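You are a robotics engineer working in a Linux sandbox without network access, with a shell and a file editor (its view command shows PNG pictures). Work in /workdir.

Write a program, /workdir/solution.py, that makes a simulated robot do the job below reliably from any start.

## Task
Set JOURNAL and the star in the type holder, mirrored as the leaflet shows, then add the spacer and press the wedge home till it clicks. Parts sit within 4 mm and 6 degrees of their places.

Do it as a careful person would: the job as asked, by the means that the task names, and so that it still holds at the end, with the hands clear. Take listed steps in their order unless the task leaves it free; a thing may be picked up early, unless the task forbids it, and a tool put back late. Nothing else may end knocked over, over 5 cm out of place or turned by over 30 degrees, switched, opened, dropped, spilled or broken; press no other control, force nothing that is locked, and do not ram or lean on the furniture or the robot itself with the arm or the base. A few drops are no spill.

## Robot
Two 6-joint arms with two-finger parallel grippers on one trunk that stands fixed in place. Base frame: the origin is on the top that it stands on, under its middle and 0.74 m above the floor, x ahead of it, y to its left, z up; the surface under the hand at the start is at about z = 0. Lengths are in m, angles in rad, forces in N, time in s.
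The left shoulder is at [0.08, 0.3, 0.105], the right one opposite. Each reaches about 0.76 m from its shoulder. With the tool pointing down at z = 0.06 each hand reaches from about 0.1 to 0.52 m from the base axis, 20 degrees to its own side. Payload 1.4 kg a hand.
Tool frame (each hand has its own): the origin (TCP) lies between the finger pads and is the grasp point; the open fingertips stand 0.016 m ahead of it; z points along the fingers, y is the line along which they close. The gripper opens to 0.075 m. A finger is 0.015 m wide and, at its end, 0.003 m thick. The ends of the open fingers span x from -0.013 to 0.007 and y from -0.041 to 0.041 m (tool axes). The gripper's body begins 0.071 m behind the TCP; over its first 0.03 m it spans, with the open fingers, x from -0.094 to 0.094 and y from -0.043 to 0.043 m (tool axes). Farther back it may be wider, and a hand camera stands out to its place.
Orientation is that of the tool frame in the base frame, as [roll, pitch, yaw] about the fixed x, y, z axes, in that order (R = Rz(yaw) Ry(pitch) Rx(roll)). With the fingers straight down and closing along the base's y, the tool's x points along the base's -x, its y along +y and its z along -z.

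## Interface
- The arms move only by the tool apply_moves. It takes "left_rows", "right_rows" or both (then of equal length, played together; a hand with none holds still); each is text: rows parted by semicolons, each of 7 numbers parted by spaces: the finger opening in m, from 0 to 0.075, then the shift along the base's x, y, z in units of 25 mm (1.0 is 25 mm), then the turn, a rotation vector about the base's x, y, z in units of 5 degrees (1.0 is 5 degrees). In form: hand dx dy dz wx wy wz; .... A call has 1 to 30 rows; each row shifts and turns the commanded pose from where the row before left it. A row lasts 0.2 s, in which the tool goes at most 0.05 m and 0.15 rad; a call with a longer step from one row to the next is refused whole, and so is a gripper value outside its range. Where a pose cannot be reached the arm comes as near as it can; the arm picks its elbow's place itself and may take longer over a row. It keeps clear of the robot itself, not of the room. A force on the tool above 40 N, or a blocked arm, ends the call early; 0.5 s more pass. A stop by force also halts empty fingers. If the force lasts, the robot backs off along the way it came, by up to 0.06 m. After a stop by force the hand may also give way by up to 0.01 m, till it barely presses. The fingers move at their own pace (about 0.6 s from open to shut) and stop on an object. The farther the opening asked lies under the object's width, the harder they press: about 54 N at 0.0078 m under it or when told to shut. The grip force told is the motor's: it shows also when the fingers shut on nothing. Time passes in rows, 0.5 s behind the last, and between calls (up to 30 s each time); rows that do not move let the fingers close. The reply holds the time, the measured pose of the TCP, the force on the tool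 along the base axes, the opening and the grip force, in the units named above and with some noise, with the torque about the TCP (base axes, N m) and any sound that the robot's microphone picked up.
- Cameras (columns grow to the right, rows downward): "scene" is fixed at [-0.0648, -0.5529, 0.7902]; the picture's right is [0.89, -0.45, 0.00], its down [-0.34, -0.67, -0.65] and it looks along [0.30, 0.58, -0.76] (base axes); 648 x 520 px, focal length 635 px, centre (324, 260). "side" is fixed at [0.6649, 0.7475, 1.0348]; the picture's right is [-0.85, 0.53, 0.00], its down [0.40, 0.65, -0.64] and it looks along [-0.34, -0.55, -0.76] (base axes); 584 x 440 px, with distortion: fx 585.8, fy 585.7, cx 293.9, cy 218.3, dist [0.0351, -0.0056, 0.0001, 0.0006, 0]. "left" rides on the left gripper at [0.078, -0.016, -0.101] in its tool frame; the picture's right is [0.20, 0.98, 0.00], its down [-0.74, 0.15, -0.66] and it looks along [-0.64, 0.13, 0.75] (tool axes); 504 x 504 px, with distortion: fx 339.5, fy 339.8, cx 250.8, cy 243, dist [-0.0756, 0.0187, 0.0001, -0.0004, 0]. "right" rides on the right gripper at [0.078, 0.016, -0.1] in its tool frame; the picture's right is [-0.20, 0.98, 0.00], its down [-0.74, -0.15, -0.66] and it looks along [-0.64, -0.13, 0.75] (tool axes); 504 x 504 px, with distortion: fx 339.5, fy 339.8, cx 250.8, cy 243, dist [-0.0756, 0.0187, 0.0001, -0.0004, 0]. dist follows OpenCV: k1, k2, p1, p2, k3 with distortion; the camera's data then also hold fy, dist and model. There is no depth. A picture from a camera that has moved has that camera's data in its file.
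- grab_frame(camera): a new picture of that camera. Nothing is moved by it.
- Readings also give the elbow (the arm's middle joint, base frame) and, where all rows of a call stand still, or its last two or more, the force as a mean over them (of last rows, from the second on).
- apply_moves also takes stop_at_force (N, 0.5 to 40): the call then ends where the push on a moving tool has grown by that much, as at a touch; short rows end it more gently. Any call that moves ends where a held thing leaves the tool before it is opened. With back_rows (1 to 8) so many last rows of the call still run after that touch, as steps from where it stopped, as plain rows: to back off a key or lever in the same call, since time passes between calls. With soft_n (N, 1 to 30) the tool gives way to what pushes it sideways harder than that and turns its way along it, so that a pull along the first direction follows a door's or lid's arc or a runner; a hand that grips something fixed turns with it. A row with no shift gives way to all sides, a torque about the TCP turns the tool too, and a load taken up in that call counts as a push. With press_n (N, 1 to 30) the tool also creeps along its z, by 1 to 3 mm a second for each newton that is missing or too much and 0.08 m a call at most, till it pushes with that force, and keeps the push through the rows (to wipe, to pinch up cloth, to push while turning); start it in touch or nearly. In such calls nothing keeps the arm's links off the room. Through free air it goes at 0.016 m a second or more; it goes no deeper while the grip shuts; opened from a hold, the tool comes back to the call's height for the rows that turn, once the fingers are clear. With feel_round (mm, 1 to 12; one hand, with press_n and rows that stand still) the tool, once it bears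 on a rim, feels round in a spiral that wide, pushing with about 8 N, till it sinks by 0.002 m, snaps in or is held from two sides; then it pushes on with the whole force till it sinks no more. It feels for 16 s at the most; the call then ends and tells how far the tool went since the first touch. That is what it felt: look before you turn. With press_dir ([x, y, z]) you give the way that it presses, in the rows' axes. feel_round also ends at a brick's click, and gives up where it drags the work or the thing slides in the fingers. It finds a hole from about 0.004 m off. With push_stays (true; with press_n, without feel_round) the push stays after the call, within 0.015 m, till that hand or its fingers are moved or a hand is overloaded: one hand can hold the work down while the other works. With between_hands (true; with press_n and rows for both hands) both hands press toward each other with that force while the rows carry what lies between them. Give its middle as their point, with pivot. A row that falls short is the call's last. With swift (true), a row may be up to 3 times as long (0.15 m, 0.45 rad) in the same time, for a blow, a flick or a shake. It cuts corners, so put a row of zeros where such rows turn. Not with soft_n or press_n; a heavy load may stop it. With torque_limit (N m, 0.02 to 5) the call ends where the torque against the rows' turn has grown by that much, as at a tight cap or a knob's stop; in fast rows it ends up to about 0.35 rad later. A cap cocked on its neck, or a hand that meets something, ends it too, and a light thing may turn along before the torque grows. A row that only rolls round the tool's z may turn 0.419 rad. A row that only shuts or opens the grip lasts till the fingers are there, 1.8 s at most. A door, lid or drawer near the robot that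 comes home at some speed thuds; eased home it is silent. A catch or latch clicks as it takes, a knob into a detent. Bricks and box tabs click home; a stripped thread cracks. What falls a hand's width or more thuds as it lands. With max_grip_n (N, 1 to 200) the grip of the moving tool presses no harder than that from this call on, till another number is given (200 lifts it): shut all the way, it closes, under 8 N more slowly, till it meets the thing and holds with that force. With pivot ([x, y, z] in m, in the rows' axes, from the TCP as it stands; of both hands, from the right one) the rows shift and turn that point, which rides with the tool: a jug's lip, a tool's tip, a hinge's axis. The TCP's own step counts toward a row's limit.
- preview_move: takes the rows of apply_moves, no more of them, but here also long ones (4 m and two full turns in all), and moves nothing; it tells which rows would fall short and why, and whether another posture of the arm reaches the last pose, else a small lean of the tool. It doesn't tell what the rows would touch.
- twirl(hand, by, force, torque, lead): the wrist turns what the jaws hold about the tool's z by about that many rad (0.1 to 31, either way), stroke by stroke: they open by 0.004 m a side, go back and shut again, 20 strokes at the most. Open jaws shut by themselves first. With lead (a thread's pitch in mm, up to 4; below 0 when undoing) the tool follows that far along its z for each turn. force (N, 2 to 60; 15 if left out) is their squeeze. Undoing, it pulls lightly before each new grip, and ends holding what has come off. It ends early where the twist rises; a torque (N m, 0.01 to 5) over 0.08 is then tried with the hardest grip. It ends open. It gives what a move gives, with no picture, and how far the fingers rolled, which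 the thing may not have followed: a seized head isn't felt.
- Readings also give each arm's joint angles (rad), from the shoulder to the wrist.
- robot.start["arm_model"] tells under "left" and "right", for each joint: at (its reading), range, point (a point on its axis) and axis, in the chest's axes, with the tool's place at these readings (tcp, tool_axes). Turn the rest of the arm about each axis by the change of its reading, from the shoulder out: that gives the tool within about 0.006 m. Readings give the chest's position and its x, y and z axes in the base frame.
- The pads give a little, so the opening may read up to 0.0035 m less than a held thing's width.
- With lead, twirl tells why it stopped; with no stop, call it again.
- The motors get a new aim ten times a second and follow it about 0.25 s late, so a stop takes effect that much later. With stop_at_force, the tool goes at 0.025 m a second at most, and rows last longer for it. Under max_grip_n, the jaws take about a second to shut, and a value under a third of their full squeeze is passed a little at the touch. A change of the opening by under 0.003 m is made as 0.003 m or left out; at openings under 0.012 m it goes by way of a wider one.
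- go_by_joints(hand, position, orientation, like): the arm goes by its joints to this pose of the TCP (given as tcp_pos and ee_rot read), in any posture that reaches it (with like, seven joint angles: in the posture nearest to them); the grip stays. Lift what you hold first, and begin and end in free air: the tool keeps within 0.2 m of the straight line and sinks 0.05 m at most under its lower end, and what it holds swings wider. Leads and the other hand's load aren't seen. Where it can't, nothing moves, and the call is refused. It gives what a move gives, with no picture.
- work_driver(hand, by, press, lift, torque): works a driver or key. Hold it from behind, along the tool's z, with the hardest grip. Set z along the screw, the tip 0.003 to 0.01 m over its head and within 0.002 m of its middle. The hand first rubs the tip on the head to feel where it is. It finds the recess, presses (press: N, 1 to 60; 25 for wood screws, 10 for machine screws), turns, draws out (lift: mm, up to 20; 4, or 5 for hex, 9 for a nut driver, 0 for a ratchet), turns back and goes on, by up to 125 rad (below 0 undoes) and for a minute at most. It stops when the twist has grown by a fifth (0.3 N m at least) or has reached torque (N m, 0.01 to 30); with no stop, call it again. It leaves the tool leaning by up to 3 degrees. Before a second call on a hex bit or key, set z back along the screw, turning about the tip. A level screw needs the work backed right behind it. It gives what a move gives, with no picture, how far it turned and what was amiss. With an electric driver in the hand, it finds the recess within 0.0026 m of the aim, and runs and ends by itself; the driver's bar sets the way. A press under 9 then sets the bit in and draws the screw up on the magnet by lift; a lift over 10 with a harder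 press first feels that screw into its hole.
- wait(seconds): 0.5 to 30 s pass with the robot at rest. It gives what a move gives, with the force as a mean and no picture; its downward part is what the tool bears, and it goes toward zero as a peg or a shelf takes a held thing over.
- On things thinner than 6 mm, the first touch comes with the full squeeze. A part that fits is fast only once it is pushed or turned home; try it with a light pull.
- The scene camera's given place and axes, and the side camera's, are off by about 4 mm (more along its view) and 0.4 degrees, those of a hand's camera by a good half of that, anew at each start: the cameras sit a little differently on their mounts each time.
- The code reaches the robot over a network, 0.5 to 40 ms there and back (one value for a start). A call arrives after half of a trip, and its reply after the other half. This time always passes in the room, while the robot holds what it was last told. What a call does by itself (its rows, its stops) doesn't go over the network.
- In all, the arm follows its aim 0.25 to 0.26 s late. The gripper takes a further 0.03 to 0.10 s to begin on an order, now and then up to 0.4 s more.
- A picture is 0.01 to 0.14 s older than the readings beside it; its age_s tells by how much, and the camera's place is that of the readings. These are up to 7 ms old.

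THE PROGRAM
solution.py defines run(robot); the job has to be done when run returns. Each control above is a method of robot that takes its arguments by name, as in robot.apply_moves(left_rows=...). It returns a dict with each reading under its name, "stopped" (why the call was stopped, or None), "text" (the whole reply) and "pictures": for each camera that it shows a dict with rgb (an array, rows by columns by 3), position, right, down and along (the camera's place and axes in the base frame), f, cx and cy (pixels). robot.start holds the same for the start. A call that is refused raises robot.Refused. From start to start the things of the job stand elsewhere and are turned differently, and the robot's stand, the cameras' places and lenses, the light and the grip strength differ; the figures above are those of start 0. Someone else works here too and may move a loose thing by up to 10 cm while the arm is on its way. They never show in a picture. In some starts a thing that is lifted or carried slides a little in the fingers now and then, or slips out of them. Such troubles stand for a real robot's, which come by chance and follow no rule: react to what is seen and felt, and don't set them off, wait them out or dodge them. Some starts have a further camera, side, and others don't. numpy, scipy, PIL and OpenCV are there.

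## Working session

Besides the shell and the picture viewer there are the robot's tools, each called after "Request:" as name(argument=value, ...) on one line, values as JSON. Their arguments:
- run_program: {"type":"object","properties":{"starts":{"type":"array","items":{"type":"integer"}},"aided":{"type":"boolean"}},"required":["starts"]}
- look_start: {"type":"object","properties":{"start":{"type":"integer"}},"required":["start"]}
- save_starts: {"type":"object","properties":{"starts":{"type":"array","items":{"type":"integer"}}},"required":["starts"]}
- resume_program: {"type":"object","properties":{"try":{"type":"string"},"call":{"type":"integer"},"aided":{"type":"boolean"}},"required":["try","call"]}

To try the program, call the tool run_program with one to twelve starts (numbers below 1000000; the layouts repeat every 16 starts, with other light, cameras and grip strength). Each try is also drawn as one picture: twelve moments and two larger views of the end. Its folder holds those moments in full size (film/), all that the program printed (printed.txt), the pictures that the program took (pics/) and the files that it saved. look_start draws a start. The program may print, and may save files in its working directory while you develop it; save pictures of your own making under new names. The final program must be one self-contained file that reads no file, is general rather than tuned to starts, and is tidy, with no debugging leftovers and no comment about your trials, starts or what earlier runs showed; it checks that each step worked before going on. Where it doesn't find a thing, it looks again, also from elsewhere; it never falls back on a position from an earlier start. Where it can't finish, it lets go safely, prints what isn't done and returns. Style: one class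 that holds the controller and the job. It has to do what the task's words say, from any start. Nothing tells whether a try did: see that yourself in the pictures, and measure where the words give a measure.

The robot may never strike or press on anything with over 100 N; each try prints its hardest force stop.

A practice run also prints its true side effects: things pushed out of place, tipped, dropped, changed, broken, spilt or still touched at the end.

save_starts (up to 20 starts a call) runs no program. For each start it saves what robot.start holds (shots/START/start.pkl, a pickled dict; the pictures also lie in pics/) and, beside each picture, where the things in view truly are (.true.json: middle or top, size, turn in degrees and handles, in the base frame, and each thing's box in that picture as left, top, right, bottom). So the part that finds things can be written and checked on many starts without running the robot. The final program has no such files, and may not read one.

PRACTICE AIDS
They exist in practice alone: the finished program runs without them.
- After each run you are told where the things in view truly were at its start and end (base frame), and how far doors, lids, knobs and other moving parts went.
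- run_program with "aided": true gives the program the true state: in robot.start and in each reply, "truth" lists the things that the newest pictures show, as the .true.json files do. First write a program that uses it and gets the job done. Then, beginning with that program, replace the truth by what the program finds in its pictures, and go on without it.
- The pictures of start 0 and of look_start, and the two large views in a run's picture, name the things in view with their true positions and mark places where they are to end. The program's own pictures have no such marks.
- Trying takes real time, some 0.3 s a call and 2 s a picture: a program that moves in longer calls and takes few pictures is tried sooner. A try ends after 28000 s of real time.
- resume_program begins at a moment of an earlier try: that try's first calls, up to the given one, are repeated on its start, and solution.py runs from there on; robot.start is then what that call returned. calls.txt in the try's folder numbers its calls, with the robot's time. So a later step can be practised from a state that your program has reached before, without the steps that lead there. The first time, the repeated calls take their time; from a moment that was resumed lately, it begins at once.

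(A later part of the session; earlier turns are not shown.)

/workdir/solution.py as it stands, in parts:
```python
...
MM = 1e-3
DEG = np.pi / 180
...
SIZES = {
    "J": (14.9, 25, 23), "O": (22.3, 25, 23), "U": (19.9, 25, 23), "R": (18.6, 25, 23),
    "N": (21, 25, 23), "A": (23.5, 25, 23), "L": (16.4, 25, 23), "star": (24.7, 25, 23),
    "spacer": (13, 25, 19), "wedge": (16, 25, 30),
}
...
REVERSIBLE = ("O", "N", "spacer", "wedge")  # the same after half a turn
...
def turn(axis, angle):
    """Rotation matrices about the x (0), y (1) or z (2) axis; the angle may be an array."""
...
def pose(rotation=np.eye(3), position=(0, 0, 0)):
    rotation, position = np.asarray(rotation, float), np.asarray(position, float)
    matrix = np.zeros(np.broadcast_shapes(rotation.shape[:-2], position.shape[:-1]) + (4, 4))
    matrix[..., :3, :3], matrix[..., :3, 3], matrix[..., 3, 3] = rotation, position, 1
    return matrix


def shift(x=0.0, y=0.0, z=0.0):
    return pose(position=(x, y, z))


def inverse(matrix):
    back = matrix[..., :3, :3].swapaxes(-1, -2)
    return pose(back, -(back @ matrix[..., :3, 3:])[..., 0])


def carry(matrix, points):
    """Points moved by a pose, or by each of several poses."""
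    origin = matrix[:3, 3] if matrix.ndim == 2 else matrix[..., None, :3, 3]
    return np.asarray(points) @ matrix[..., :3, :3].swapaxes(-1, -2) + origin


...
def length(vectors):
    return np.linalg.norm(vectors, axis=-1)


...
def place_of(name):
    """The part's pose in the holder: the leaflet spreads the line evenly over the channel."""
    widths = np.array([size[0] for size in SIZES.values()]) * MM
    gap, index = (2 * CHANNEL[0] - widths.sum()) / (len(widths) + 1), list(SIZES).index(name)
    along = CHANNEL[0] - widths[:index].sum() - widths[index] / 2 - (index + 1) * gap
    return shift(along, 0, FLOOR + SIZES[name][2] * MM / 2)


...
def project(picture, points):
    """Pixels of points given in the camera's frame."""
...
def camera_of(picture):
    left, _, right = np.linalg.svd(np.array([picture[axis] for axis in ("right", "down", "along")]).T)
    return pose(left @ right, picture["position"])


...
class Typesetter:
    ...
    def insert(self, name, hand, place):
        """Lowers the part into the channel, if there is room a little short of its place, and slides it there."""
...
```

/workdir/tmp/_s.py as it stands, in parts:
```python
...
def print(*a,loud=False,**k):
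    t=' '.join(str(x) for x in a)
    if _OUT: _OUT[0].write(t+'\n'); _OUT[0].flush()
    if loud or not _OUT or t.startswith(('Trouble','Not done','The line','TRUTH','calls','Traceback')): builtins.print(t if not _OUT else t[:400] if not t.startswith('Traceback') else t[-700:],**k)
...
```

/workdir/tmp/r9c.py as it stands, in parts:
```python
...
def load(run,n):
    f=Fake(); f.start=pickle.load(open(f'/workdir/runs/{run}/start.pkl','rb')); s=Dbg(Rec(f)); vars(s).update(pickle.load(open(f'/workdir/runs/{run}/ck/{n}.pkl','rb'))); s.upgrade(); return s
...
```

Request:
run_program(starts=[55,56,57,58,59,60,61,62,63,64,65,66], aided=false)

```text
start 55: the program ran to its end; ended at 493 s after 716 calls; force stops 0; side effects: none; picture: runs/041_start55/film.png
truly, at the start (base frame, m): type holder middle [0.352, -0.288, 0.012], turned -173.0 degrees; brass letter middle [0.213, -0.46, 0.012], turned 121.0 degrees; brass letter middle [0.411, -0.556, 0.012], turned -76.0 degrees; brass letter middle [0.372, -0.135, 0.012], turned 152.0 degrees; brass letter middle [0.294, -0.555, 0.012], turned 88.0 degrees; brass letter middle [0.148, -0.301, 0.012], turned -150.0 degrees; brass letter middle [0.276, 0.165, 0.012], turned -77.0 degrees; brass letter middle [0.275, -0.128, 0.012], turned 179.0 degrees; brass star middle [0.007, -0.159, 0.012], turned -30.0 degrees; silver spacer middle [0.35, -0.532, 0.01], turned -167.0 degrees; red wedge middle [0.109, -0.523, 0.008], turned 35.0 degrees
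truly, at the end (base frame, m): type holder middle [0.352, -0.288, 0.012], turned -173.0 degrees; brass letter middle [0.256, -0.24, 0.026], turned -173.0 degrees; brass letter middle [0.275, -0.238, 0.026], turned -173.0 degrees; brass letter middle [0.296, -0.235, 0.026], turned -173.0 degrees; brass letter middle [0.316, -0.233, 0.026], turned -173.0 degrees; brass letter middle [0.335, -0.231, 0.026], turned -173.0 degrees; brass letter middle [0.358, -0.228, 0.026], turned -173.0 degrees; brass letter middle [0.378, -0.226, 0.026], turned -173.0 degrees; brass star middle [0.398, -0.224, 0.026], turned -173.0 degrees; silver spacer middle [0.417, -0.221, 0.024], turned -173.0 degrees; red wedge middle [0.433, -0.22, 0.029], turned -173.0 degrees
Trouble (set O): it slipped out
The line is set and the wedge has clicked home.

start 56: the program ran to its end; ended at 586 s after 758 calls; force stops 0; side effects: none; picture: runs/041_start56/film.png
truly, at the start (base frame, m): type holder middle [0.217, 0.064, 0.012], turned -99.0 degrees; brass letter middle [0.164, -0.151, 0.012], turned 117.0 degrees; brass letter middle [0.347, -0.296, 0.012], turned 111.0 degrees; brass letter middle [0.209, 0.31, 0.012], turned 130.0 degrees; brass letter middle [0.397, -0.313, 0.012], turned 59.0 degrees; brass letter middle [0.212, 0.454, 0.012], turned -164.0 degrees; brass letter middle [0.327, 0.45, 0.012], turned 138.0 degrees; brass letter middle [0.139, 0.249, 0.012], turned 59.0 degrees; brass star middle [0.226, 0.222, 0.012], turned -92.0 degrees; silver spacer middle [0.256, -0.121, 0.01], turned -151.0 degrees; red wedge middle [0.378, -0.13, 0.008], turned -61.0 degrees; leaflet middle [0.613, 0.055, 0.133], turned -83.0 degrees
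truly, at the end (base frame, m): type holder middle [0.217, 0.064, 0.012], turned -99.0 degrees; brass letter middle [0.146, -0.016, 0.026], turned -99.0 degrees; brass letter middle [0.148, 0.003, 0.026], turned 81.0 degrees; brass letter middle [0.151, 0.024, 0.026], turned -99.0 degrees; brass letter middle [0.154, 0.043, 0.026], turned -99.0 degrees; brass letter middle [0.158, 0.063, 0.026], turned 81.0 degrees; brass letter middle [0.161, 0.085, 0.026], turned -99.0 degrees; brass letter middle [0.164, 0.105, 0.026], turned -99.0 degrees; brass star middle [0.167, 0.126, 0.026], turned -99.0 degrees; silver spacer middle [0.171, 0.145, 0.024], turned -99.0 degrees; red wedge middle [0.173, 0.16, 0.029], turned -99.0 degrees
Trouble (set L): the left hand came down on something
The line is set and the wedge has clicked home.

start 57: the program ran to its end; ended at 652 s after 1017 calls; force stops 0; side effects: none; picture: runs/041_start57/film.png
truly, at the start (base frame, m): type holder middle [0.282, 0.148, 0.012], turned -145.0 degrees; brass letter middle [-0.08, 0.038, 0.012], turned 60.0 degrees; brass letter middle [0.143, -0.192, 0.012], turned 100.0 degrees; brass letter middle [0.304, 0.505, 0.012], turned -67.0 degrees; brass letter middle [0.124, -0.028, 0.012], turned -120.0 degrees; brass letter middle [0.412, 0.521, 0.012], turned -147.0 degrees; brass letter middle [0.445, 0.34, 0.012], turned 13.0 degrees; brass letter middle [0.576, 0.297, 0.012], turned -35.0 degrees; brass star middle [0.488, 0.232, 0.012], turned 54.0 degrees; silver spacer middle [0.023, -0.15, 0.01], turned -70.0 degrees; red wedge middle [0.193, -0.091, 0.008], turned -137.0 degrees; leaflet middle [0.57, 0.043, 0.133], turned -128.0 degrees
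truly, at the end (base frame, m): type holder middle [0.282, 0.148, 0.012], turned -145.0 degrees; brass letter middle [0.175, 0.144, 0.026], turned -145.0 degrees; brass letter middle [0.19, 0.155, 0.026], turned 35.0 degrees; brass letter middle [0.207, 0.167, 0.026], turned -145.0 degrees; brass letter middle [0.223, 0.178, 0.026], turned -145.0 degrees; brass letter middle [0.24, 0.19, 0.026], turned -145.0 degrees; brass letter middle [0.258, 0.203, 0.026], turned -145.0 degrees; brass letter middle [0.274, 0.214, 0.026], turned -145.0 degrees; brass star middle [0.291, 0.227, 0.026], turned -145.0 degrees; silver spacer middle [0.307, 0.238, 0.024], turned 35.0 degrees; red wedge middle [0.32, 0.247, 0.029], turned 35.0 degrees
The line is set and the wedge has clicked home.

start 58: the program ran to its end; ended at 778 s after 2527 calls; force stops 0; side effects: none; picture: runs/041_start58/film.png
truly, at the start (base frame, m): type holder middle [0.454, 0.157, 0.012], turned -151.0 degrees; brass letter middle [0.094, 0.072, 0.012], turned -155.0 degrees; brass letter middle [0.193, 0.017, 0.012], turned 152.0 degrees; brass letter middle [0.75, 0.347, 0.012], turned 54.0 degrees; brass letter middle [0.276, 0.218, 0.012], turned -82.0 degrees; brass letter middle [0.555, 0.312, 0.012], turned -162.0 degrees; brass letter middle [0.646, 0.231, 0.012], turned -94.0 degrees; brass letter middle [0.341, 0.424, 0.012], turned -115.0 degrees; brass star middle [0.454, 0.526, 0.012], turned -179.0 degrees; silver spacer middle [0.225, -0.102, 0.01], turned -137.0 degrees; red wedge middle [0.119, 0.141, 0.008], turned 125.0 degrees; leaflet middle [0.565, -0.111, 0.133], turned -133.0 degrees
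truly, at the end (base frame, m): type holder middle [0.454, 0.157, 0.012], turned -151.0 degrees; brass letter middle [0.347, 0.165, 0.026], turned -151.0 degrees; brass letter middle [0.364, 0.174, 0.026], turned -151.0 degrees; brass letter middle [0.382, 0.185, 0.026], turned -151.0 degrees; brass letter middle [0.399, 0.194, 0.026], turned -151.0 degrees; brass letter middle [0.417, 0.203, 0.026], turned -151.0 degrees; brass letter middle [0.437, 0.214, 0.026], turned -151.0 degrees; brass letter middle [0.454, 0.224, 0.026], turned -151.0 degrees; brass star middle [0.473, 0.234, 0.026], turned -151.0 degrees; silver spacer middle [0.489, 0.243, 0.024], turned -152.0 degrees; red wedge middle [0.503, 0.25, 0.029], turned 28.0 degrees
Trouble (set spacer): it slipped out
The line is set and the wedge has clicked home.

start 59: the program ran to its end; ended at 543 s after 980 calls; force stops 0; side effects: none; picture: runs/041_start59/film.png
truly, at the start (base frame, m): type holder middle [0.37, -0.348, 0.012], turned -86.0 degrees; brass letter middle [0.448, -0.643, 0.012], turned 46.0 degrees; brass letter middle [0.062, -0.461, 0.012], turned -167.0 degrees; brass letter middle [0.347, -0.008, 0.012], turned 129.0 degrees; brass letter middle [0.091, -0.561, 0.012], turned -148.0 degrees; brass letter middle [0.372, 0.119, 0.012], turned -35.0 degrees; brass letter middle [0.425, -0.112, 0.012], turned 6.0 degrees; brass letter middle [0.15, -0.165, 0.012], turned -135.0 degrees; brass star middle [0.147, -0.106, 0.012], turned -92.0 degrees; silver spacer middle [0.234, -0.136, 0.01], turned 176.0 degrees; red wedge middle [0.254, -0.544, 0.008], turned -46.0 degrees; leaflet middle [0.641, -0.339, 0.133], turned -102.0 degrees
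truly, at the end (base frame, m): type holder middle [0.37, -0.348, 0.012], turned -86.0 degrees; brass letter middle [0.318, -0.441, 0.026], turned -86.0 degrees; brass letter middle [0.316, -0.422, 0.026], turned 94.0 degrees; brass letter middle [0.314, -0.401, 0.026], turned -86.0 degrees; brass letter middle [0.314, -0.381, 0.026], turned -86.0 degrees; brass letter middle [0.312, -0.361, 0.026], turned -86.0 degrees; brass letter middle [0.311, -0.339, 0.026], turned -86.0 degrees; brass letter middle [0.309, -0.319, 0.026], turned -86.0 degrees; brass star middle [0.308, -0.298, 0.026], turned -86.0 degrees; silver spacer middle [0.307, -0.279, 0.024], turned -86.0 degrees; red wedge middle [0.306, -0.263, 0.029], turned 95.0 degrees
Trouble (set L): it isn't where it was
The line is set and the wedge has clicked home.

start 60: the program ran to its end; ended at 707 s after 1491 calls; force stops 0; side effects: none; picture: runs/041_start60/film.png
truly, at the start (base frame, m): type holder middle [0.36, 0.073, 0.012], turned -102.0 degrees; brass letter middle [0.236, -0.448, 0.012], turned -159.0 degrees; brass letter middle [0.389, -0.325, 0.012], turned 145.0 degrees; brass letter middle [0.318, 0.272, 0.012], turned 146.0 degrees; brass letter middle [0.071, -0.145, 0.012], turned 161.0 degrees; brass letter middle [0.153, 0.339, 0.012], turned 109.0 degrees; brass letter middle [0.382, 0.25, 0.012], turned 11.0 degrees; brass letter middle [0.444, 0.278, 0.012], turned 143.0 degrees; brass star middle [0.068, 0.15, 0.012], turned 6.0 degrees; silver spacer middle [0.196, -0.03, 0.01], turned -104.0 degrees; red wedge middle [0.268, -0.263, 0.008], turned -10.0 degrees; leaflet middle [0.663, 0.076, 0.133], turned -101.0 degrees
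truly, at the end (base frame, m): type holder middle [0.36, 0.073, 0.012], turned -102.0 degrees; brass letter middle [0.292, 0.036, 0.026], turned -102.0 degrees; brass letter middle [0.297, 0.055, 0.026], turned -102.0 degrees; brass letter middle [0.301, 0.075, 0.026], turned 78.0 degrees; brass letter middle [0.306, 0.097, 0.026], turned -102.0 degrees; brass letter middle [0.31, 0.117, 0.026], turned -102.0 degrees; brass star middle [0.313, 0.137, 0.026], turned -102.0 degrees; silver spacer middle [0.317, 0.156, 0.024], turned 79.0 degrees; red wedge middle [0.321, 0.171, 0.029], turned 78.0 degrees
The line is set and the wedge has clicked home.

start 61: the program ran to its end; ended at 592 s after 1241 calls; force stops 0; side effects: none; picture: runs/041_start61/film.png
truly, at the start (base frame, m): type holder middle [0.344, 0.317, 0.012], turned -52.0 degrees; brass letter middle [0.19, 0.076, 0.012], turned 147.0 degrees; brass letter middle [0.231, 0.118, 0.012], turned 1.0 degrees; brass letter middle [0.259, 0.657, 0.012], turned -98.0 degrees; brass letter middle [0.329, -0.03, 0.012], turned 167.0 degrees; brass letter middle [0.345, 0.517, 0.012], turned -179.0 degrees; brass letter middle [0.238, 0.61, 0.012], turned -56.0 degrees; brass letter middle [0.116, 0.462, 0.012], turned -24.0 degrees; brass star middle [0.131, 0.585, 0.012], turned 179.0 degrees; silver spacer middle [0.42, 0.073, 0.01], turned 97.0 degrees; red wedge middle [0.173, -0.017, 0.008], turned 147.0 degrees; leaflet middle [0.631, 0.194, 0.133], turned -95.0 degrees
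truly, at the end (base frame, m): type holder middle [0.344, 0.317, 0.012], turned -52.0 degrees; brass letter middle [0.353, 0.21, 0.026], turned -52.0 degrees; brass letter middle [0.341, 0.225, 0.026], turned -52.0 degrees; brass letter middle [0.328, 0.242, 0.026], turned -52.0 degrees; brass letter middle [0.317, 0.258, 0.026], turned -52.0 degrees; brass letter middle [0.304, 0.273, 0.026], turned 128.0 degrees; brass letter middle [0.29, 0.291, 0.026], turned -52.0 degrees; brass letter middle [0.278, 0.307, 0.026], turned -52.0 degrees; brass star middle [0.265, 0.323, 0.026], turned -52.0 degrees; silver spacer middle [0.253, 0.339, 0.024], turned 127.0 degrees; red wedge middle [0.244, 0.351, 0.029], turned -53.0 degrees
The line is set and the wedge has clicked home.

start 62: the program ran to its end; ended at 706 s after 2695 calls; force stops 0; side effects: none; picture: runs/041_start62/film.png
truly, at the start (base frame, m): type holder middle [0.399, -0.214, 0.012], turned -124.0 degrees; brass letter middle [0.661, -0.299, 0.012], turned 50.0 degrees; brass letter middle [0.278, -0.419, 0.012], turned 161.0 degrees; brass letter middle [0.182, -0.045, 0.012], turned -132.0 degrees; brass letter middle [0.507, -0.361, 0.012], turned 4.0 degrees; brass letter middle [0.13, -0.077, 0.012], turned -30.0 degrees; brass letter middle [0.263, -0.111, 0.012], turned 120.0 degrees; brass letter middle [0.153, -0.319, 0.012], turned 94.0 degrees; brass star middle [0.254, 0.125, 0.012], turned -150.0 degrees; silver spacer middle [0.543, -0.626, 0.01], turned -163.0 degrees; red wedge middle [0.366, -0.585, 0.008], turned 114.0 degrees; leaflet middle [0.575, 0.074, 0.133], turned -32.0 degrees
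truly, at the end (base frame, m): type holder middle [0.399, -0.214, 0.012], turned -124.0 degrees; brass letter middle [0.301, -0.256, 0.026], turned -124.0 degrees; brass letter middle [0.311, -0.24, 0.026], turned -124.0 degrees; brass letter middle [0.323, -0.222, 0.026], turned -124.0 degrees; brass letter middle [0.334, -0.206, 0.026], turned -124.0 degrees; brass letter middle [0.345, -0.19, 0.026], turned 56.0 degrees; brass letter middle [0.357, -0.171, 0.026], turned -124.0 degrees; brass letter middle [0.369, -0.154, 0.026], turned -124.0 degrees; brass star middle [0.38, -0.137, 0.026], turned -124.0 degrees; silver spacer middle [0.391, -0.121, 0.024], turned -124.0 degrees; red wedge middle [0.4, -0.108, 0.029], turned -124.0 degrees
The line is set and the wedge has clicked home.

start 63: the program ran to its end; ended at 690 s after 1216 calls; force stops 0; side effects: none; picture: runs/041_start63/film.png
truly, at the start (base frame, m): type holder middle [0.372, -0.107, 0.012], turned -93.0 degrees; brass letter middle [0.195, -0.514, 0.012], turned 140.0 degrees; brass letter middle [0.272, -0.365, 0.012], turned -43.0 degrees; brass letter middle [0.379, 0.22, 0.012], turned -64.0 degrees; brass letter middle [0.235, 0.007, 0.012], turned -120.0 degrees; brass letter middle [0.326, 0.225, 0.012], turned 108.0 degrees; brass letter middle [0.273, 0.214, 0.012], turned 44.0 degrees; brass letter middle [0.344, 0.082, 0.012], turned -64.0 degrees; brass star middle [0.103, 0.02, 0.012], turned 71.0 degrees; silver spacer middle [0.281, -0.28, 0.01], turned -72.0 degrees; red wedge middle [0.122, -0.142, 0.008], turned -179.0 degrees; leaflet middle [0.639, 0.036, 0.133], turned -91.0 degrees
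truly, at the end (base frame, m): type holder middle [0.372, -0.107, 0.012], turned -93.0 degrees; brass letter middle [0.309, -0.193, 0.026], turned -93.0 degrees; brass letter middle [0.31, -0.175, 0.026], turned 87.0 degrees; brass letter middle [0.311, -0.153, 0.026], turned -93.0 degrees; brass letter middle [0.312, -0.134, 0.026], turned -93.0 degrees; brass letter middle [0.313, -0.114, 0.026], turned 87.0 degrees; brass letter middle [0.314, -0.092, 0.026], turned -93.0 degrees; brass letter middle [0.315, -0.071, 0.026], turned -93.0 degrees; brass star middle [0.316, -0.051, 0.026], turned -93.0 degrees; silver spacer middle [0.316, -0.032, 0.024], turned 87.0 degrees; red wedge middle [0.317, -0.016, 0.029], turned 87.0 degrees
Trouble (set U): it doesn't go into the channel
Trouble (set wedge): it isn't where it was
The line is set and the wedge has clicked home.

start 64: the program ran to its end; ended at 555 s after 974 calls; force stops 0; side effects: none; picture: runs/041_start64/film.png
truly, at the start (base frame, m): type holder middle [0.257, 0.054, 0.012], turned -92.0 degrees; brass letter middle [0.274, -0.348, 0.012], turned 154.0 degrees; brass letter middle [0.395, -0.204, 0.012], turned -131.0 degrees; brass letter middle [0.097, 0.151, 0.012], turned -86.0 degrees; brass letter middle [0.27, -0.106, 0.012], turned -58.0 degrees; brass letter middle [0.231, 0.29, 0.012], turned -155.0 degrees; brass letter middle [0.414, 0.325, 0.012], turned 175.0 degrees; brass letter middle [0.396, 0.077, 0.012], turned -102.0 degrees; brass star middle [0.207, 0.226, 0.012], turned 34.0 degrees; silver spacer middle [0.121, -0.18, 0.01], turned -124.0 degrees; red wedge middle [0.291, -0.281, 0.008], turned -13.0 degrees; leaflet middle [0.604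, 0.085, 0.133], turned -84.0 degrees
truly, at the end (base frame, m): type holder middle [0.257, 0.054, 0.012], turned -92.0 degrees; brass letter middle [0.195, -0.033, 0.026], turned -92.0 degrees; brass letter middle [0.196, -0.015, 0.026], turned -92.0 degrees; brass letter middle [0.197, 0.007, 0.026], turned -92.0 degrees; brass letter middle [0.198, 0.026, 0.026], turned -92.0 degrees; brass letter middle [0.198, 0.046, 0.026], turned 88.0 degrees; brass letter middle [0.199, 0.069, 0.026], turned -92.0 degrees; brass letter middle [0.2, 0.089, 0.026], turned -92.0 degrees; brass star middle [0.201, 0.109, 0.026], turned -93.0 degrees; silver spacer middle [0.201, 0.129, 0.024], turned -93.0 degrees; red wedge middle [0.202, 0.144, 0.029], turned 88.0 degrees
The line is set and the wedge has clicked home.

start 65: the program ran to its end; ended at 553 s after 925 calls; force stops 0; side effects: none; picture: runs/041_start65/film.png
truly, at the start (base frame, m): type holder middle [0.389, -0.043, 0.012], turned -92.0 degrees; brass letter middle [0.176, -0.139, 0.012], turned 116.0 degrees; brass letter middle [0.257, -0.126, 0.012], turned -172.0 degrees; brass letter middle [0.413, 0.213, 0.012], turned -14.0 degrees; brass letter middle [0.35, -0.279, 0.012], turned -106.0 degrees; brass letter middle [0.245, 0.062, 0.012], turned -13.0 degrees; brass letter middle [0.121, 0.001, 0.012], turned 30.0 degrees; brass letter middle [0.184, 0.15, 0.012], turned -111.0 degrees; brass star middle [0.263, 0.308, 0.012], turned -86.0 degrees; silver spacer middle [0.095, -0.442, 0.01], turned 100.0 degrees; red wedge middle [0.213, -0.473, 0.008], turned -118.0 degrees; leaflet middle [0.639, -0.005, 0.133], turned -91.0 degrees
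truly, at the end (base frame, m): type holder middle [0.389, -0.043, 0.012], turned -92.0 degrees; brass letter middle [0.328, -0.131, 0.026], turned -92.0 degrees; brass letter middle [0.328, -0.112, 0.026], turned -92.0 degrees; brass letter middle [0.329, -0.091, 0.026], turned -92.0 degrees; brass letter middle [0.329, -0.071, 0.026], turned -92.0 degrees; brass letter middle [0.33, -0.051, 0.026], turned 88.0 degrees; brass letter middle [0.331, -0.029, 0.026], turned -92.0 degrees; brass letter middle [0.331, -0.008, 0.026], turned -92.0 degrees; brass star middle [0.332, 0.012, 0.026], turned -92.0 degrees; silver spacer middle [0.333, 0.032, 0.024], turned -91.0 degrees; red wedge middle [0.333, 0.047, 0.029], turned -92.0 degrees
Trouble (set J): it slipped out
Trouble (set star): it isn't where it was
The line is set and the wedge has clicked home.

start 66: the program ran to its end; ended at 533 s after 983 calls; force stops 0; side effects: none; picture: runs/041_start66/film.png
truly, at the start (base frame, m): type holder middle [0.324, 0.1, 0.012], turned -90.0 degrees; brass letter middle [0.14, 0.081, 0.012], turned -71.0 degrees; brass letter middle [0.109, -0.17, 0.012], turned 155.0 degrees; brass letter middle [0.318, 0.277, 0.012], turned 4.0 degrees; brass letter middle [0.23, -0.186, 0.012], turned 79.0 degrees; brass letter middle [0.135, 0.319, 0.012], turned 138.0 degrees; brass letter middle [0.232, 0.398, 0.012], turned -100.0 degrees; brass letter middle [0.204, 0.329, 0.012], turned -4.0 degrees; brass star middle [0.156, 0.443, 0.012], turned 17.0 degrees; silver spacer middle [0.19, -0.041, 0.01], turned 48.0 degrees; red wedge middle [0.453, -0.07, 0.008], turned -45.0 degrees
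truly, at the end (base frame, m): type holder middle [0.324, 0.1, 0.012], turned -90.0 degrees; brass letter middle [0.265, 0.011, 0.026], turned -90.0 degrees; brass letter middle [0.265, 0.029, 0.026], turned 90.0 degrees; brass letter middle [0.265, 0.051, 0.026], turned -90.0 degrees; brass letter middle [0.265, 0.07, 0.026], turned -90.0 degrees; brass letter middle [0.265, 0.09, 0.026], turned -90.0 degrees; brass letter middle [0.265, 0.113, 0.026], turned -90.0 degrees; brass letter middle [0.265, 0.133, 0.026], turned -90.0 degrees; brass star middle [0.265, 0.154, 0.026], turned -90.0 degrees; silver spacer middle [0.265, 0.173, 0.024], turned 90.0 degrees; red wedge middle [0.265, 0.188, 0.029], turned 90.0 degrees
The line is set and the wedge has clicked home.
```

```bash
cd /workdir; ls runs/041_start60; cat runs/041_start60/printed.txt; python3 - <<'EOF'
import cv2,numpy as np,glob,re
d='/workdir/runs/041_start60/'
pics=sorted((int(re.match(r'(\d+)_',p.split('/')[-1]).group(1)),p) for p in glob.glob(d+'pics/*.png'))
print([p.split('/')[-1] for n,p in pics[-6:]]); print(open(d+'calls.txt').read()[-330:])
ims=[cv2.imread(sorted(glob.glob(d+'film/*'))[-1])]+[cv2.imread(p) for n,p in (pics[-2],pics[-1])]
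ims=[cv2.resize(i,(int(i.shape[1]*560/i.shape[0]),560)) for i in ims]
cv2.imwrite('/workdir/tmp/m.png',np.hstack(ims))
EOF
```

```text
calls.txt
film
film.png
pics
printed.txt
solution.py
The line is set and the wedge has clicked home.
['1512_left.png', '1515_left.png', '1518_left.png', '1521_left.png', '1524_left.png', '1533_left.png']
ame
1479 693.2 s apply_moves
1480 694.3 s apply_moves
1481 695.4 s apply_moves
1482 696.5 s apply_moves
1483 697.6 s apply_moves
1484 699.8 s apply_moves
1485 700.9 s apply_moves
1486 702.6 s apply_moves
1487 702.6 s grab_frame
1488 702.8 s preview_move
1489 705.9 s apply_moves
1490 705.9 s preview_move
1491 707.0 s apply_moves
```

View /workdir/tmp/m.png

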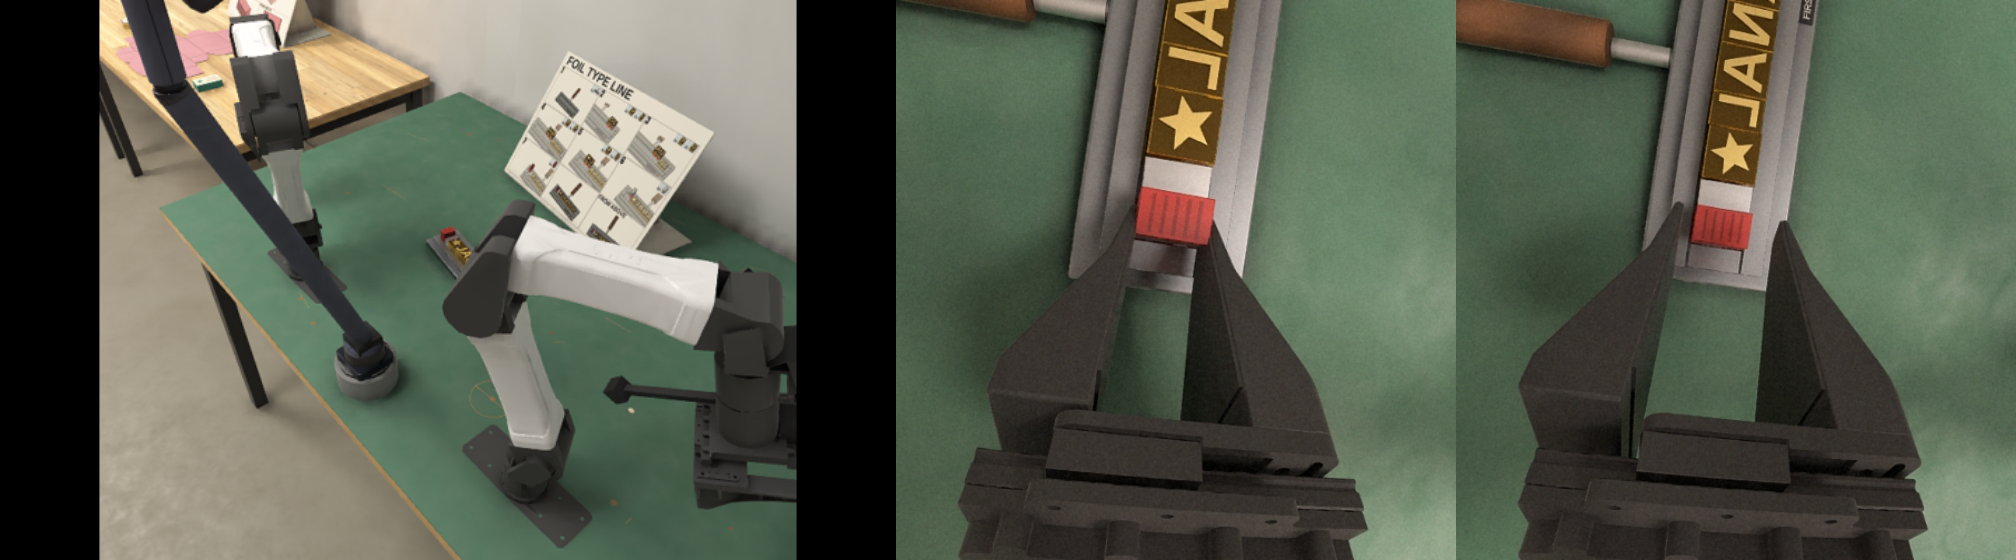

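View /workdir/runs/041_start60/film.png

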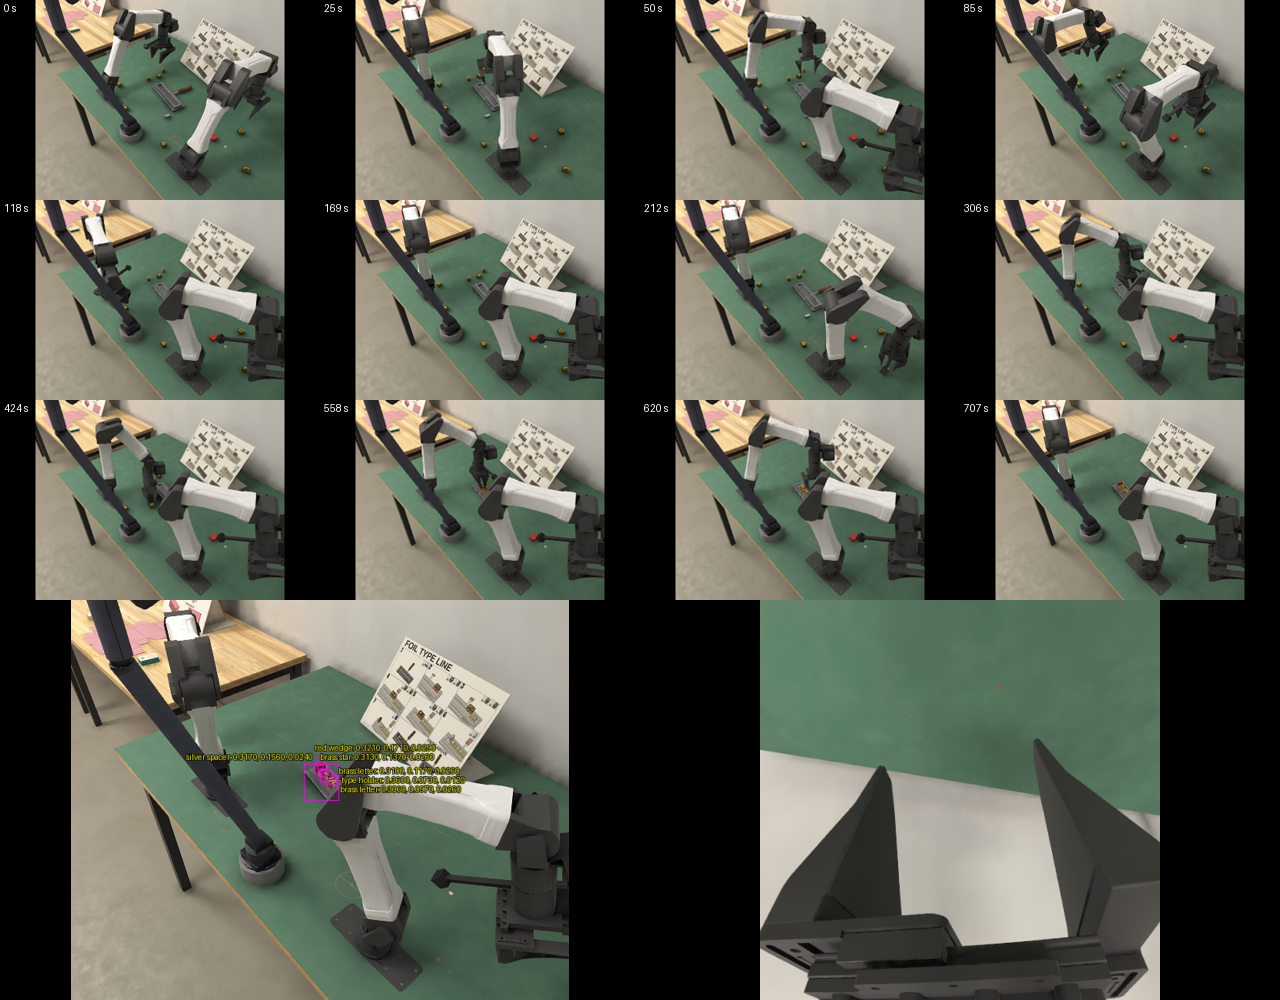

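```bash
cd /workdir && cat > tmp/t94.py <<'EOF'
import cv2,numpy as np,glob,re,json,sys
sys.path.insert(0,'/workdir'); from sol import *
d='/workdir/runs/041_start60/'
pics=sorted((int(re.match(r'(\d+)_',p.split('/')[-1]).group(1)),p) for p in glob.glob(d+'pics/*.png'))
good=[]
for n,p in pics:
    c=json.load(open(p[:-4]+'.json')); cam=camera_of(c); q=carry(inverse(cam),np.array([[.284,-.003,.037],[.288,.016,.037]]))
    px=project(c,q)
    if (q[:,2]>.05).all() and (q[:,2]<.4).all() and (px>25).all() and (px[:,0]<480).all() and (px[:,1]<330).all(): good.append((n,p))
print('last pictures with the J end in view',[n for n,p in good[-8:]],'of',pics[-1][0])
ims=[]
for n,p in [good[-6],good[-3],good[-1]]:
    im=cv2.imread(p); cv2.putText(im,'60: %d'%n,(5,490),0,.8,(0,255,255),2); ims.append(im)
cv2.imwrite('/workdir/tmp/m.png',np.hstack(ims))
# reported end positions (mm, deg): holder x y yaw, then each part x y yaw
R={55:"352 -288 -173|256 -240 -173|275 -238 -173|296 -235 -173|316 -233 -173|335 -231 -173|358 -228 -173|378 -226 -173|398 -224 -173|417 -221 -173|433 -220 -173",
56:"217 64 -99|146 -16 -99|148 3 81|151 24 -99|154 43 -99|158 63 81|161 85 -99|164 105 -99|167 126 -99|171 145 -99|173 160 -99",
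57:"282 148 -145|175 144 -145|190 155 35|207 167 -145|223 178 -145|240 190 -145|258 203 -145|274 214 -145|291 227 -145|307 238 35|320 247 35",
58:"454 157 -151|347 165 -151|364 174 -151|382 185 -151|399 194 -151|417 203 -151|437 214 -151|454 224 -151|473 234 -151|489 243 -152|503 250 28",
59:"370 -348 -86|318 -441 -86|316 -422 94|314 -401 -86|314 -381 -86|312 -361 -86|311 -339 -86|309 -319 -86|308 -298 -86|307 -279 -86|306 -263 95",
60:"360 73 -102|||292 36 -102|297 55 -102|301 75 78|306 97 -102|310 117 -102|313 137 -102|317 156 79|321 171 78",
61:"344 317 -52|353 210 -52|341 225 -52|328 242 -52|317 258 -52|304 273 128|290 291 -52|278 307 -52|265 323 -52|253 339 127|244 351 -53",
62:"399 -214 -124|301 -256 -124|311 -240 -124|323 -222 -124|334 -206 -124|345 -190 56|357 -171 -124|369 -154 -124|380 -137 -124|391 -121 -124|400 -108 -124",
63:"372 -107 -93|309 -193 -93|310 -175 87|311 -153 -93|312 -134 -93|313 -114 87|314 -92 -93|315 -71 -93|316 -51 -93|316 -32 87|317 -16 87",
64:"257 54 -92|195 -33 -92|196 -15 -92|197 7 -92|198 26 -92|198 46 88|199 69 -92|200 89 -92|201 109 -93|201 129 -93|202 144 88",
65:"389 -43 -92|328 -131 -92|328 -112 -92|329 -91 -92|329 -71 -92|330 -51 88|331 -29 -92|331 -8 -92|332 12 -92|333 32 -91|333 47 -92",
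66:"324 100 -90|265 11 -90|265 29 90|265 51 -90|265 70 -90|265 90 -90|265 113 -90|265 133 -90|265 154 -90|265 173 90|265 188 90",
43:"370 -348 -86|317 -441 -86|316 -422 94|314 -401 -86|313 -381 -86|312 -361 -86|310 -339 -86|310 -319 -86|308 -298 -86|307 -279 -86|306 -263 95",
44:"360 73 -102|284 -3 -102|288 16 -102|292 36 -102|297 55 -102|301 75 -102|305 97 -102|309 117 -102|314 137 -102|317 156 78|321 171 78",
45:"344 317 -52|353 211 -52|341 225 -52|328 242 -52|316 258 -52|304 273 128|290 291 -52|278 307 -52|265 323 -52|253 339 127|244 351 -52",
47:"372 -107 -93|309 -193 -93|310 -175 87|311 -153 -93|312 -134 -93|312 -114 87|314 -92 -93|315 -71 -93|315 -51 -93|317 -31 87|317 -16 -93",
48:"257 54 -92|195 -33 -92|196 -14 -92|197 7 -92|198 26 -92|198 46 88|199 69 -92|200 89 -92|200 110 -92|202 129 -93|202 144 88",
49:"389 -43 -92|328 -131 -92|328 -112 -92|328 -91 -92|329 -71 -92|330 -51 88|331 -29 -92|332 -8 -92|332 12 -92|332 32 -90|333 47 -93",
50:"324 100 -90|265 11 -90|265 29 90|265 51 -90|265 70 -90|265 90 -90|265 113 -90|265 133 -90|265 153 -90|265 173 90|265 188 90",
51:"370 -317 157|311 -228 157|328 -235 157|348 -243 157|365 -251 157|384 -259 157|404 -268 157|423 -276 157|442 -284 157|459 -292 -23|474 -298 157",
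52:"233 -86 147|189 11 147|205 2 147|223 -10 147|239 -21 147|256 -31 -33|275 -44 147|292 -54 147|309 -65 147|325 -76 147|339 -84 148",
53:"408 44 8|504 -2 8|486 -5 8|464 -8 8|445 -10 8|425 -13 -172|403 -16 8|383 -19 8|363 -21 8|344 -25 -172|328 -27 -172",
54:"219 -100 178|132 -39 178|151 -39 -2|172 -40 178|191 -41 178|211 -42 -2|234 -42 178|254 -43 178|275 -44 178|294 -44 -2|310 -45 -1"}
out=[]
for k,t in sorted(R.items()):
    f=[np.array(x.split(),float) for x in t.split('|')]; h=f[0]; H=pose(turn(2,h[2]*DEG),(h[0]*MM,h[1]*MM,0))@shift(y=-.059); e=[]
    for n,p in zip(SIZES,f[1:]):
        if len(p):
            per=180 if n in REVERSIBLE else 360
            e.append((length((H@place_of(n))[:2,3]/MM-p[:2]),abs((p[2]-h[2]+per/2)%per-per/2)))
    out.append('%d: %.1f mm %.0f deg'%(k,*np.max(e,0)))
print('; '.join(out))
EOF
python3 tmp/t94.py; cmp solution.py runs/041_start66/solution.py && cmp solution.py runs/039_start43/solution.py && echo same file
```

```text
last pictures with the J end in view [1016, 1020, 1046, 1049, 1063, 1196, 1462, 1467] of 1533
43: 1.4 mm 1 deg; 44: 2.0 mm 0 deg; 45: 1.6 mm 1 deg; 47: 2.1 mm 0 deg; 48: 1.8 mm 1 deg; 49: 1.9 mm 2 deg; 50: 1.9 mm 0 deg; 51: 2.3 mm 0 deg; 52: 2.6 mm 1 deg; 53: 1.5 mm 0 deg; 54: 1.6 mm 1 deg; 55: 1.8 mm 0 deg; 56: 1.7 mm 0 deg; 57: 2.6 mm 0 deg; 58: 2.0 mm 1 deg; 59: 1.3 mm 1 deg; 60: 2.1 mm 1 deg; 61: 1.6 mm 1 deg; 62: 1.7 mm 0 deg; 63: 2.3 mm 0 deg; 64: 2.2 mm 1 deg; 65: 1.9 mm 1 deg; 66: 1.1 mm 0 deg
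same file
```

View /workdir/tmp/m.png

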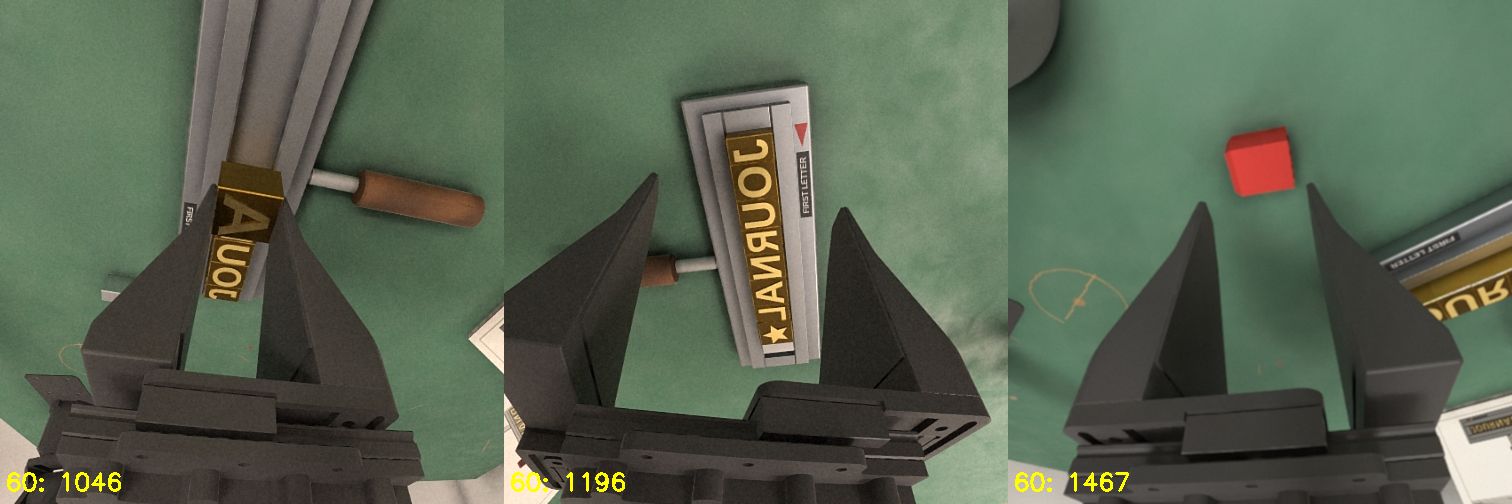

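View /workdir/runs/041_start56/film.png

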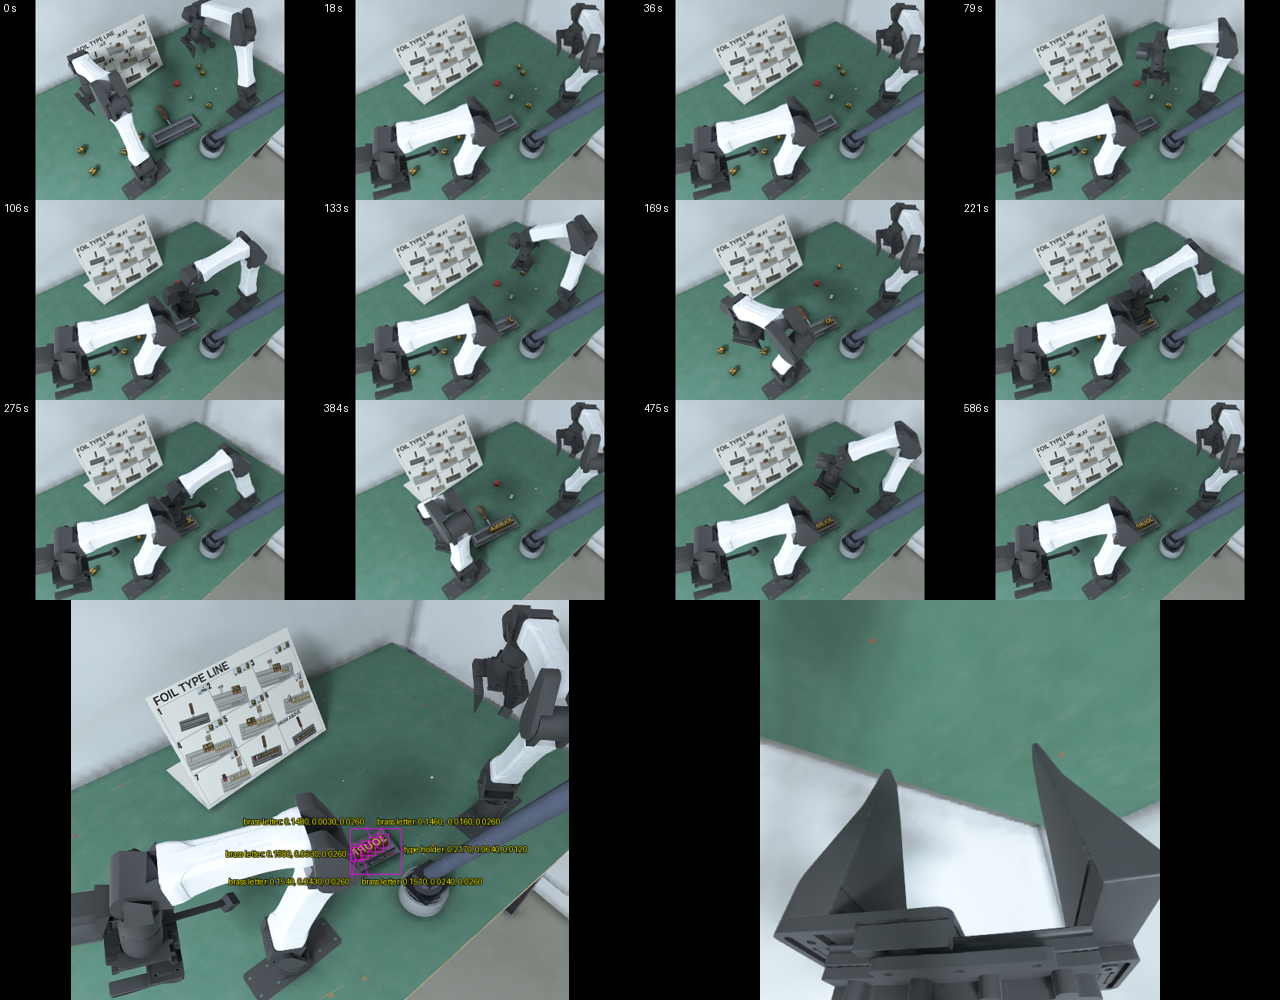

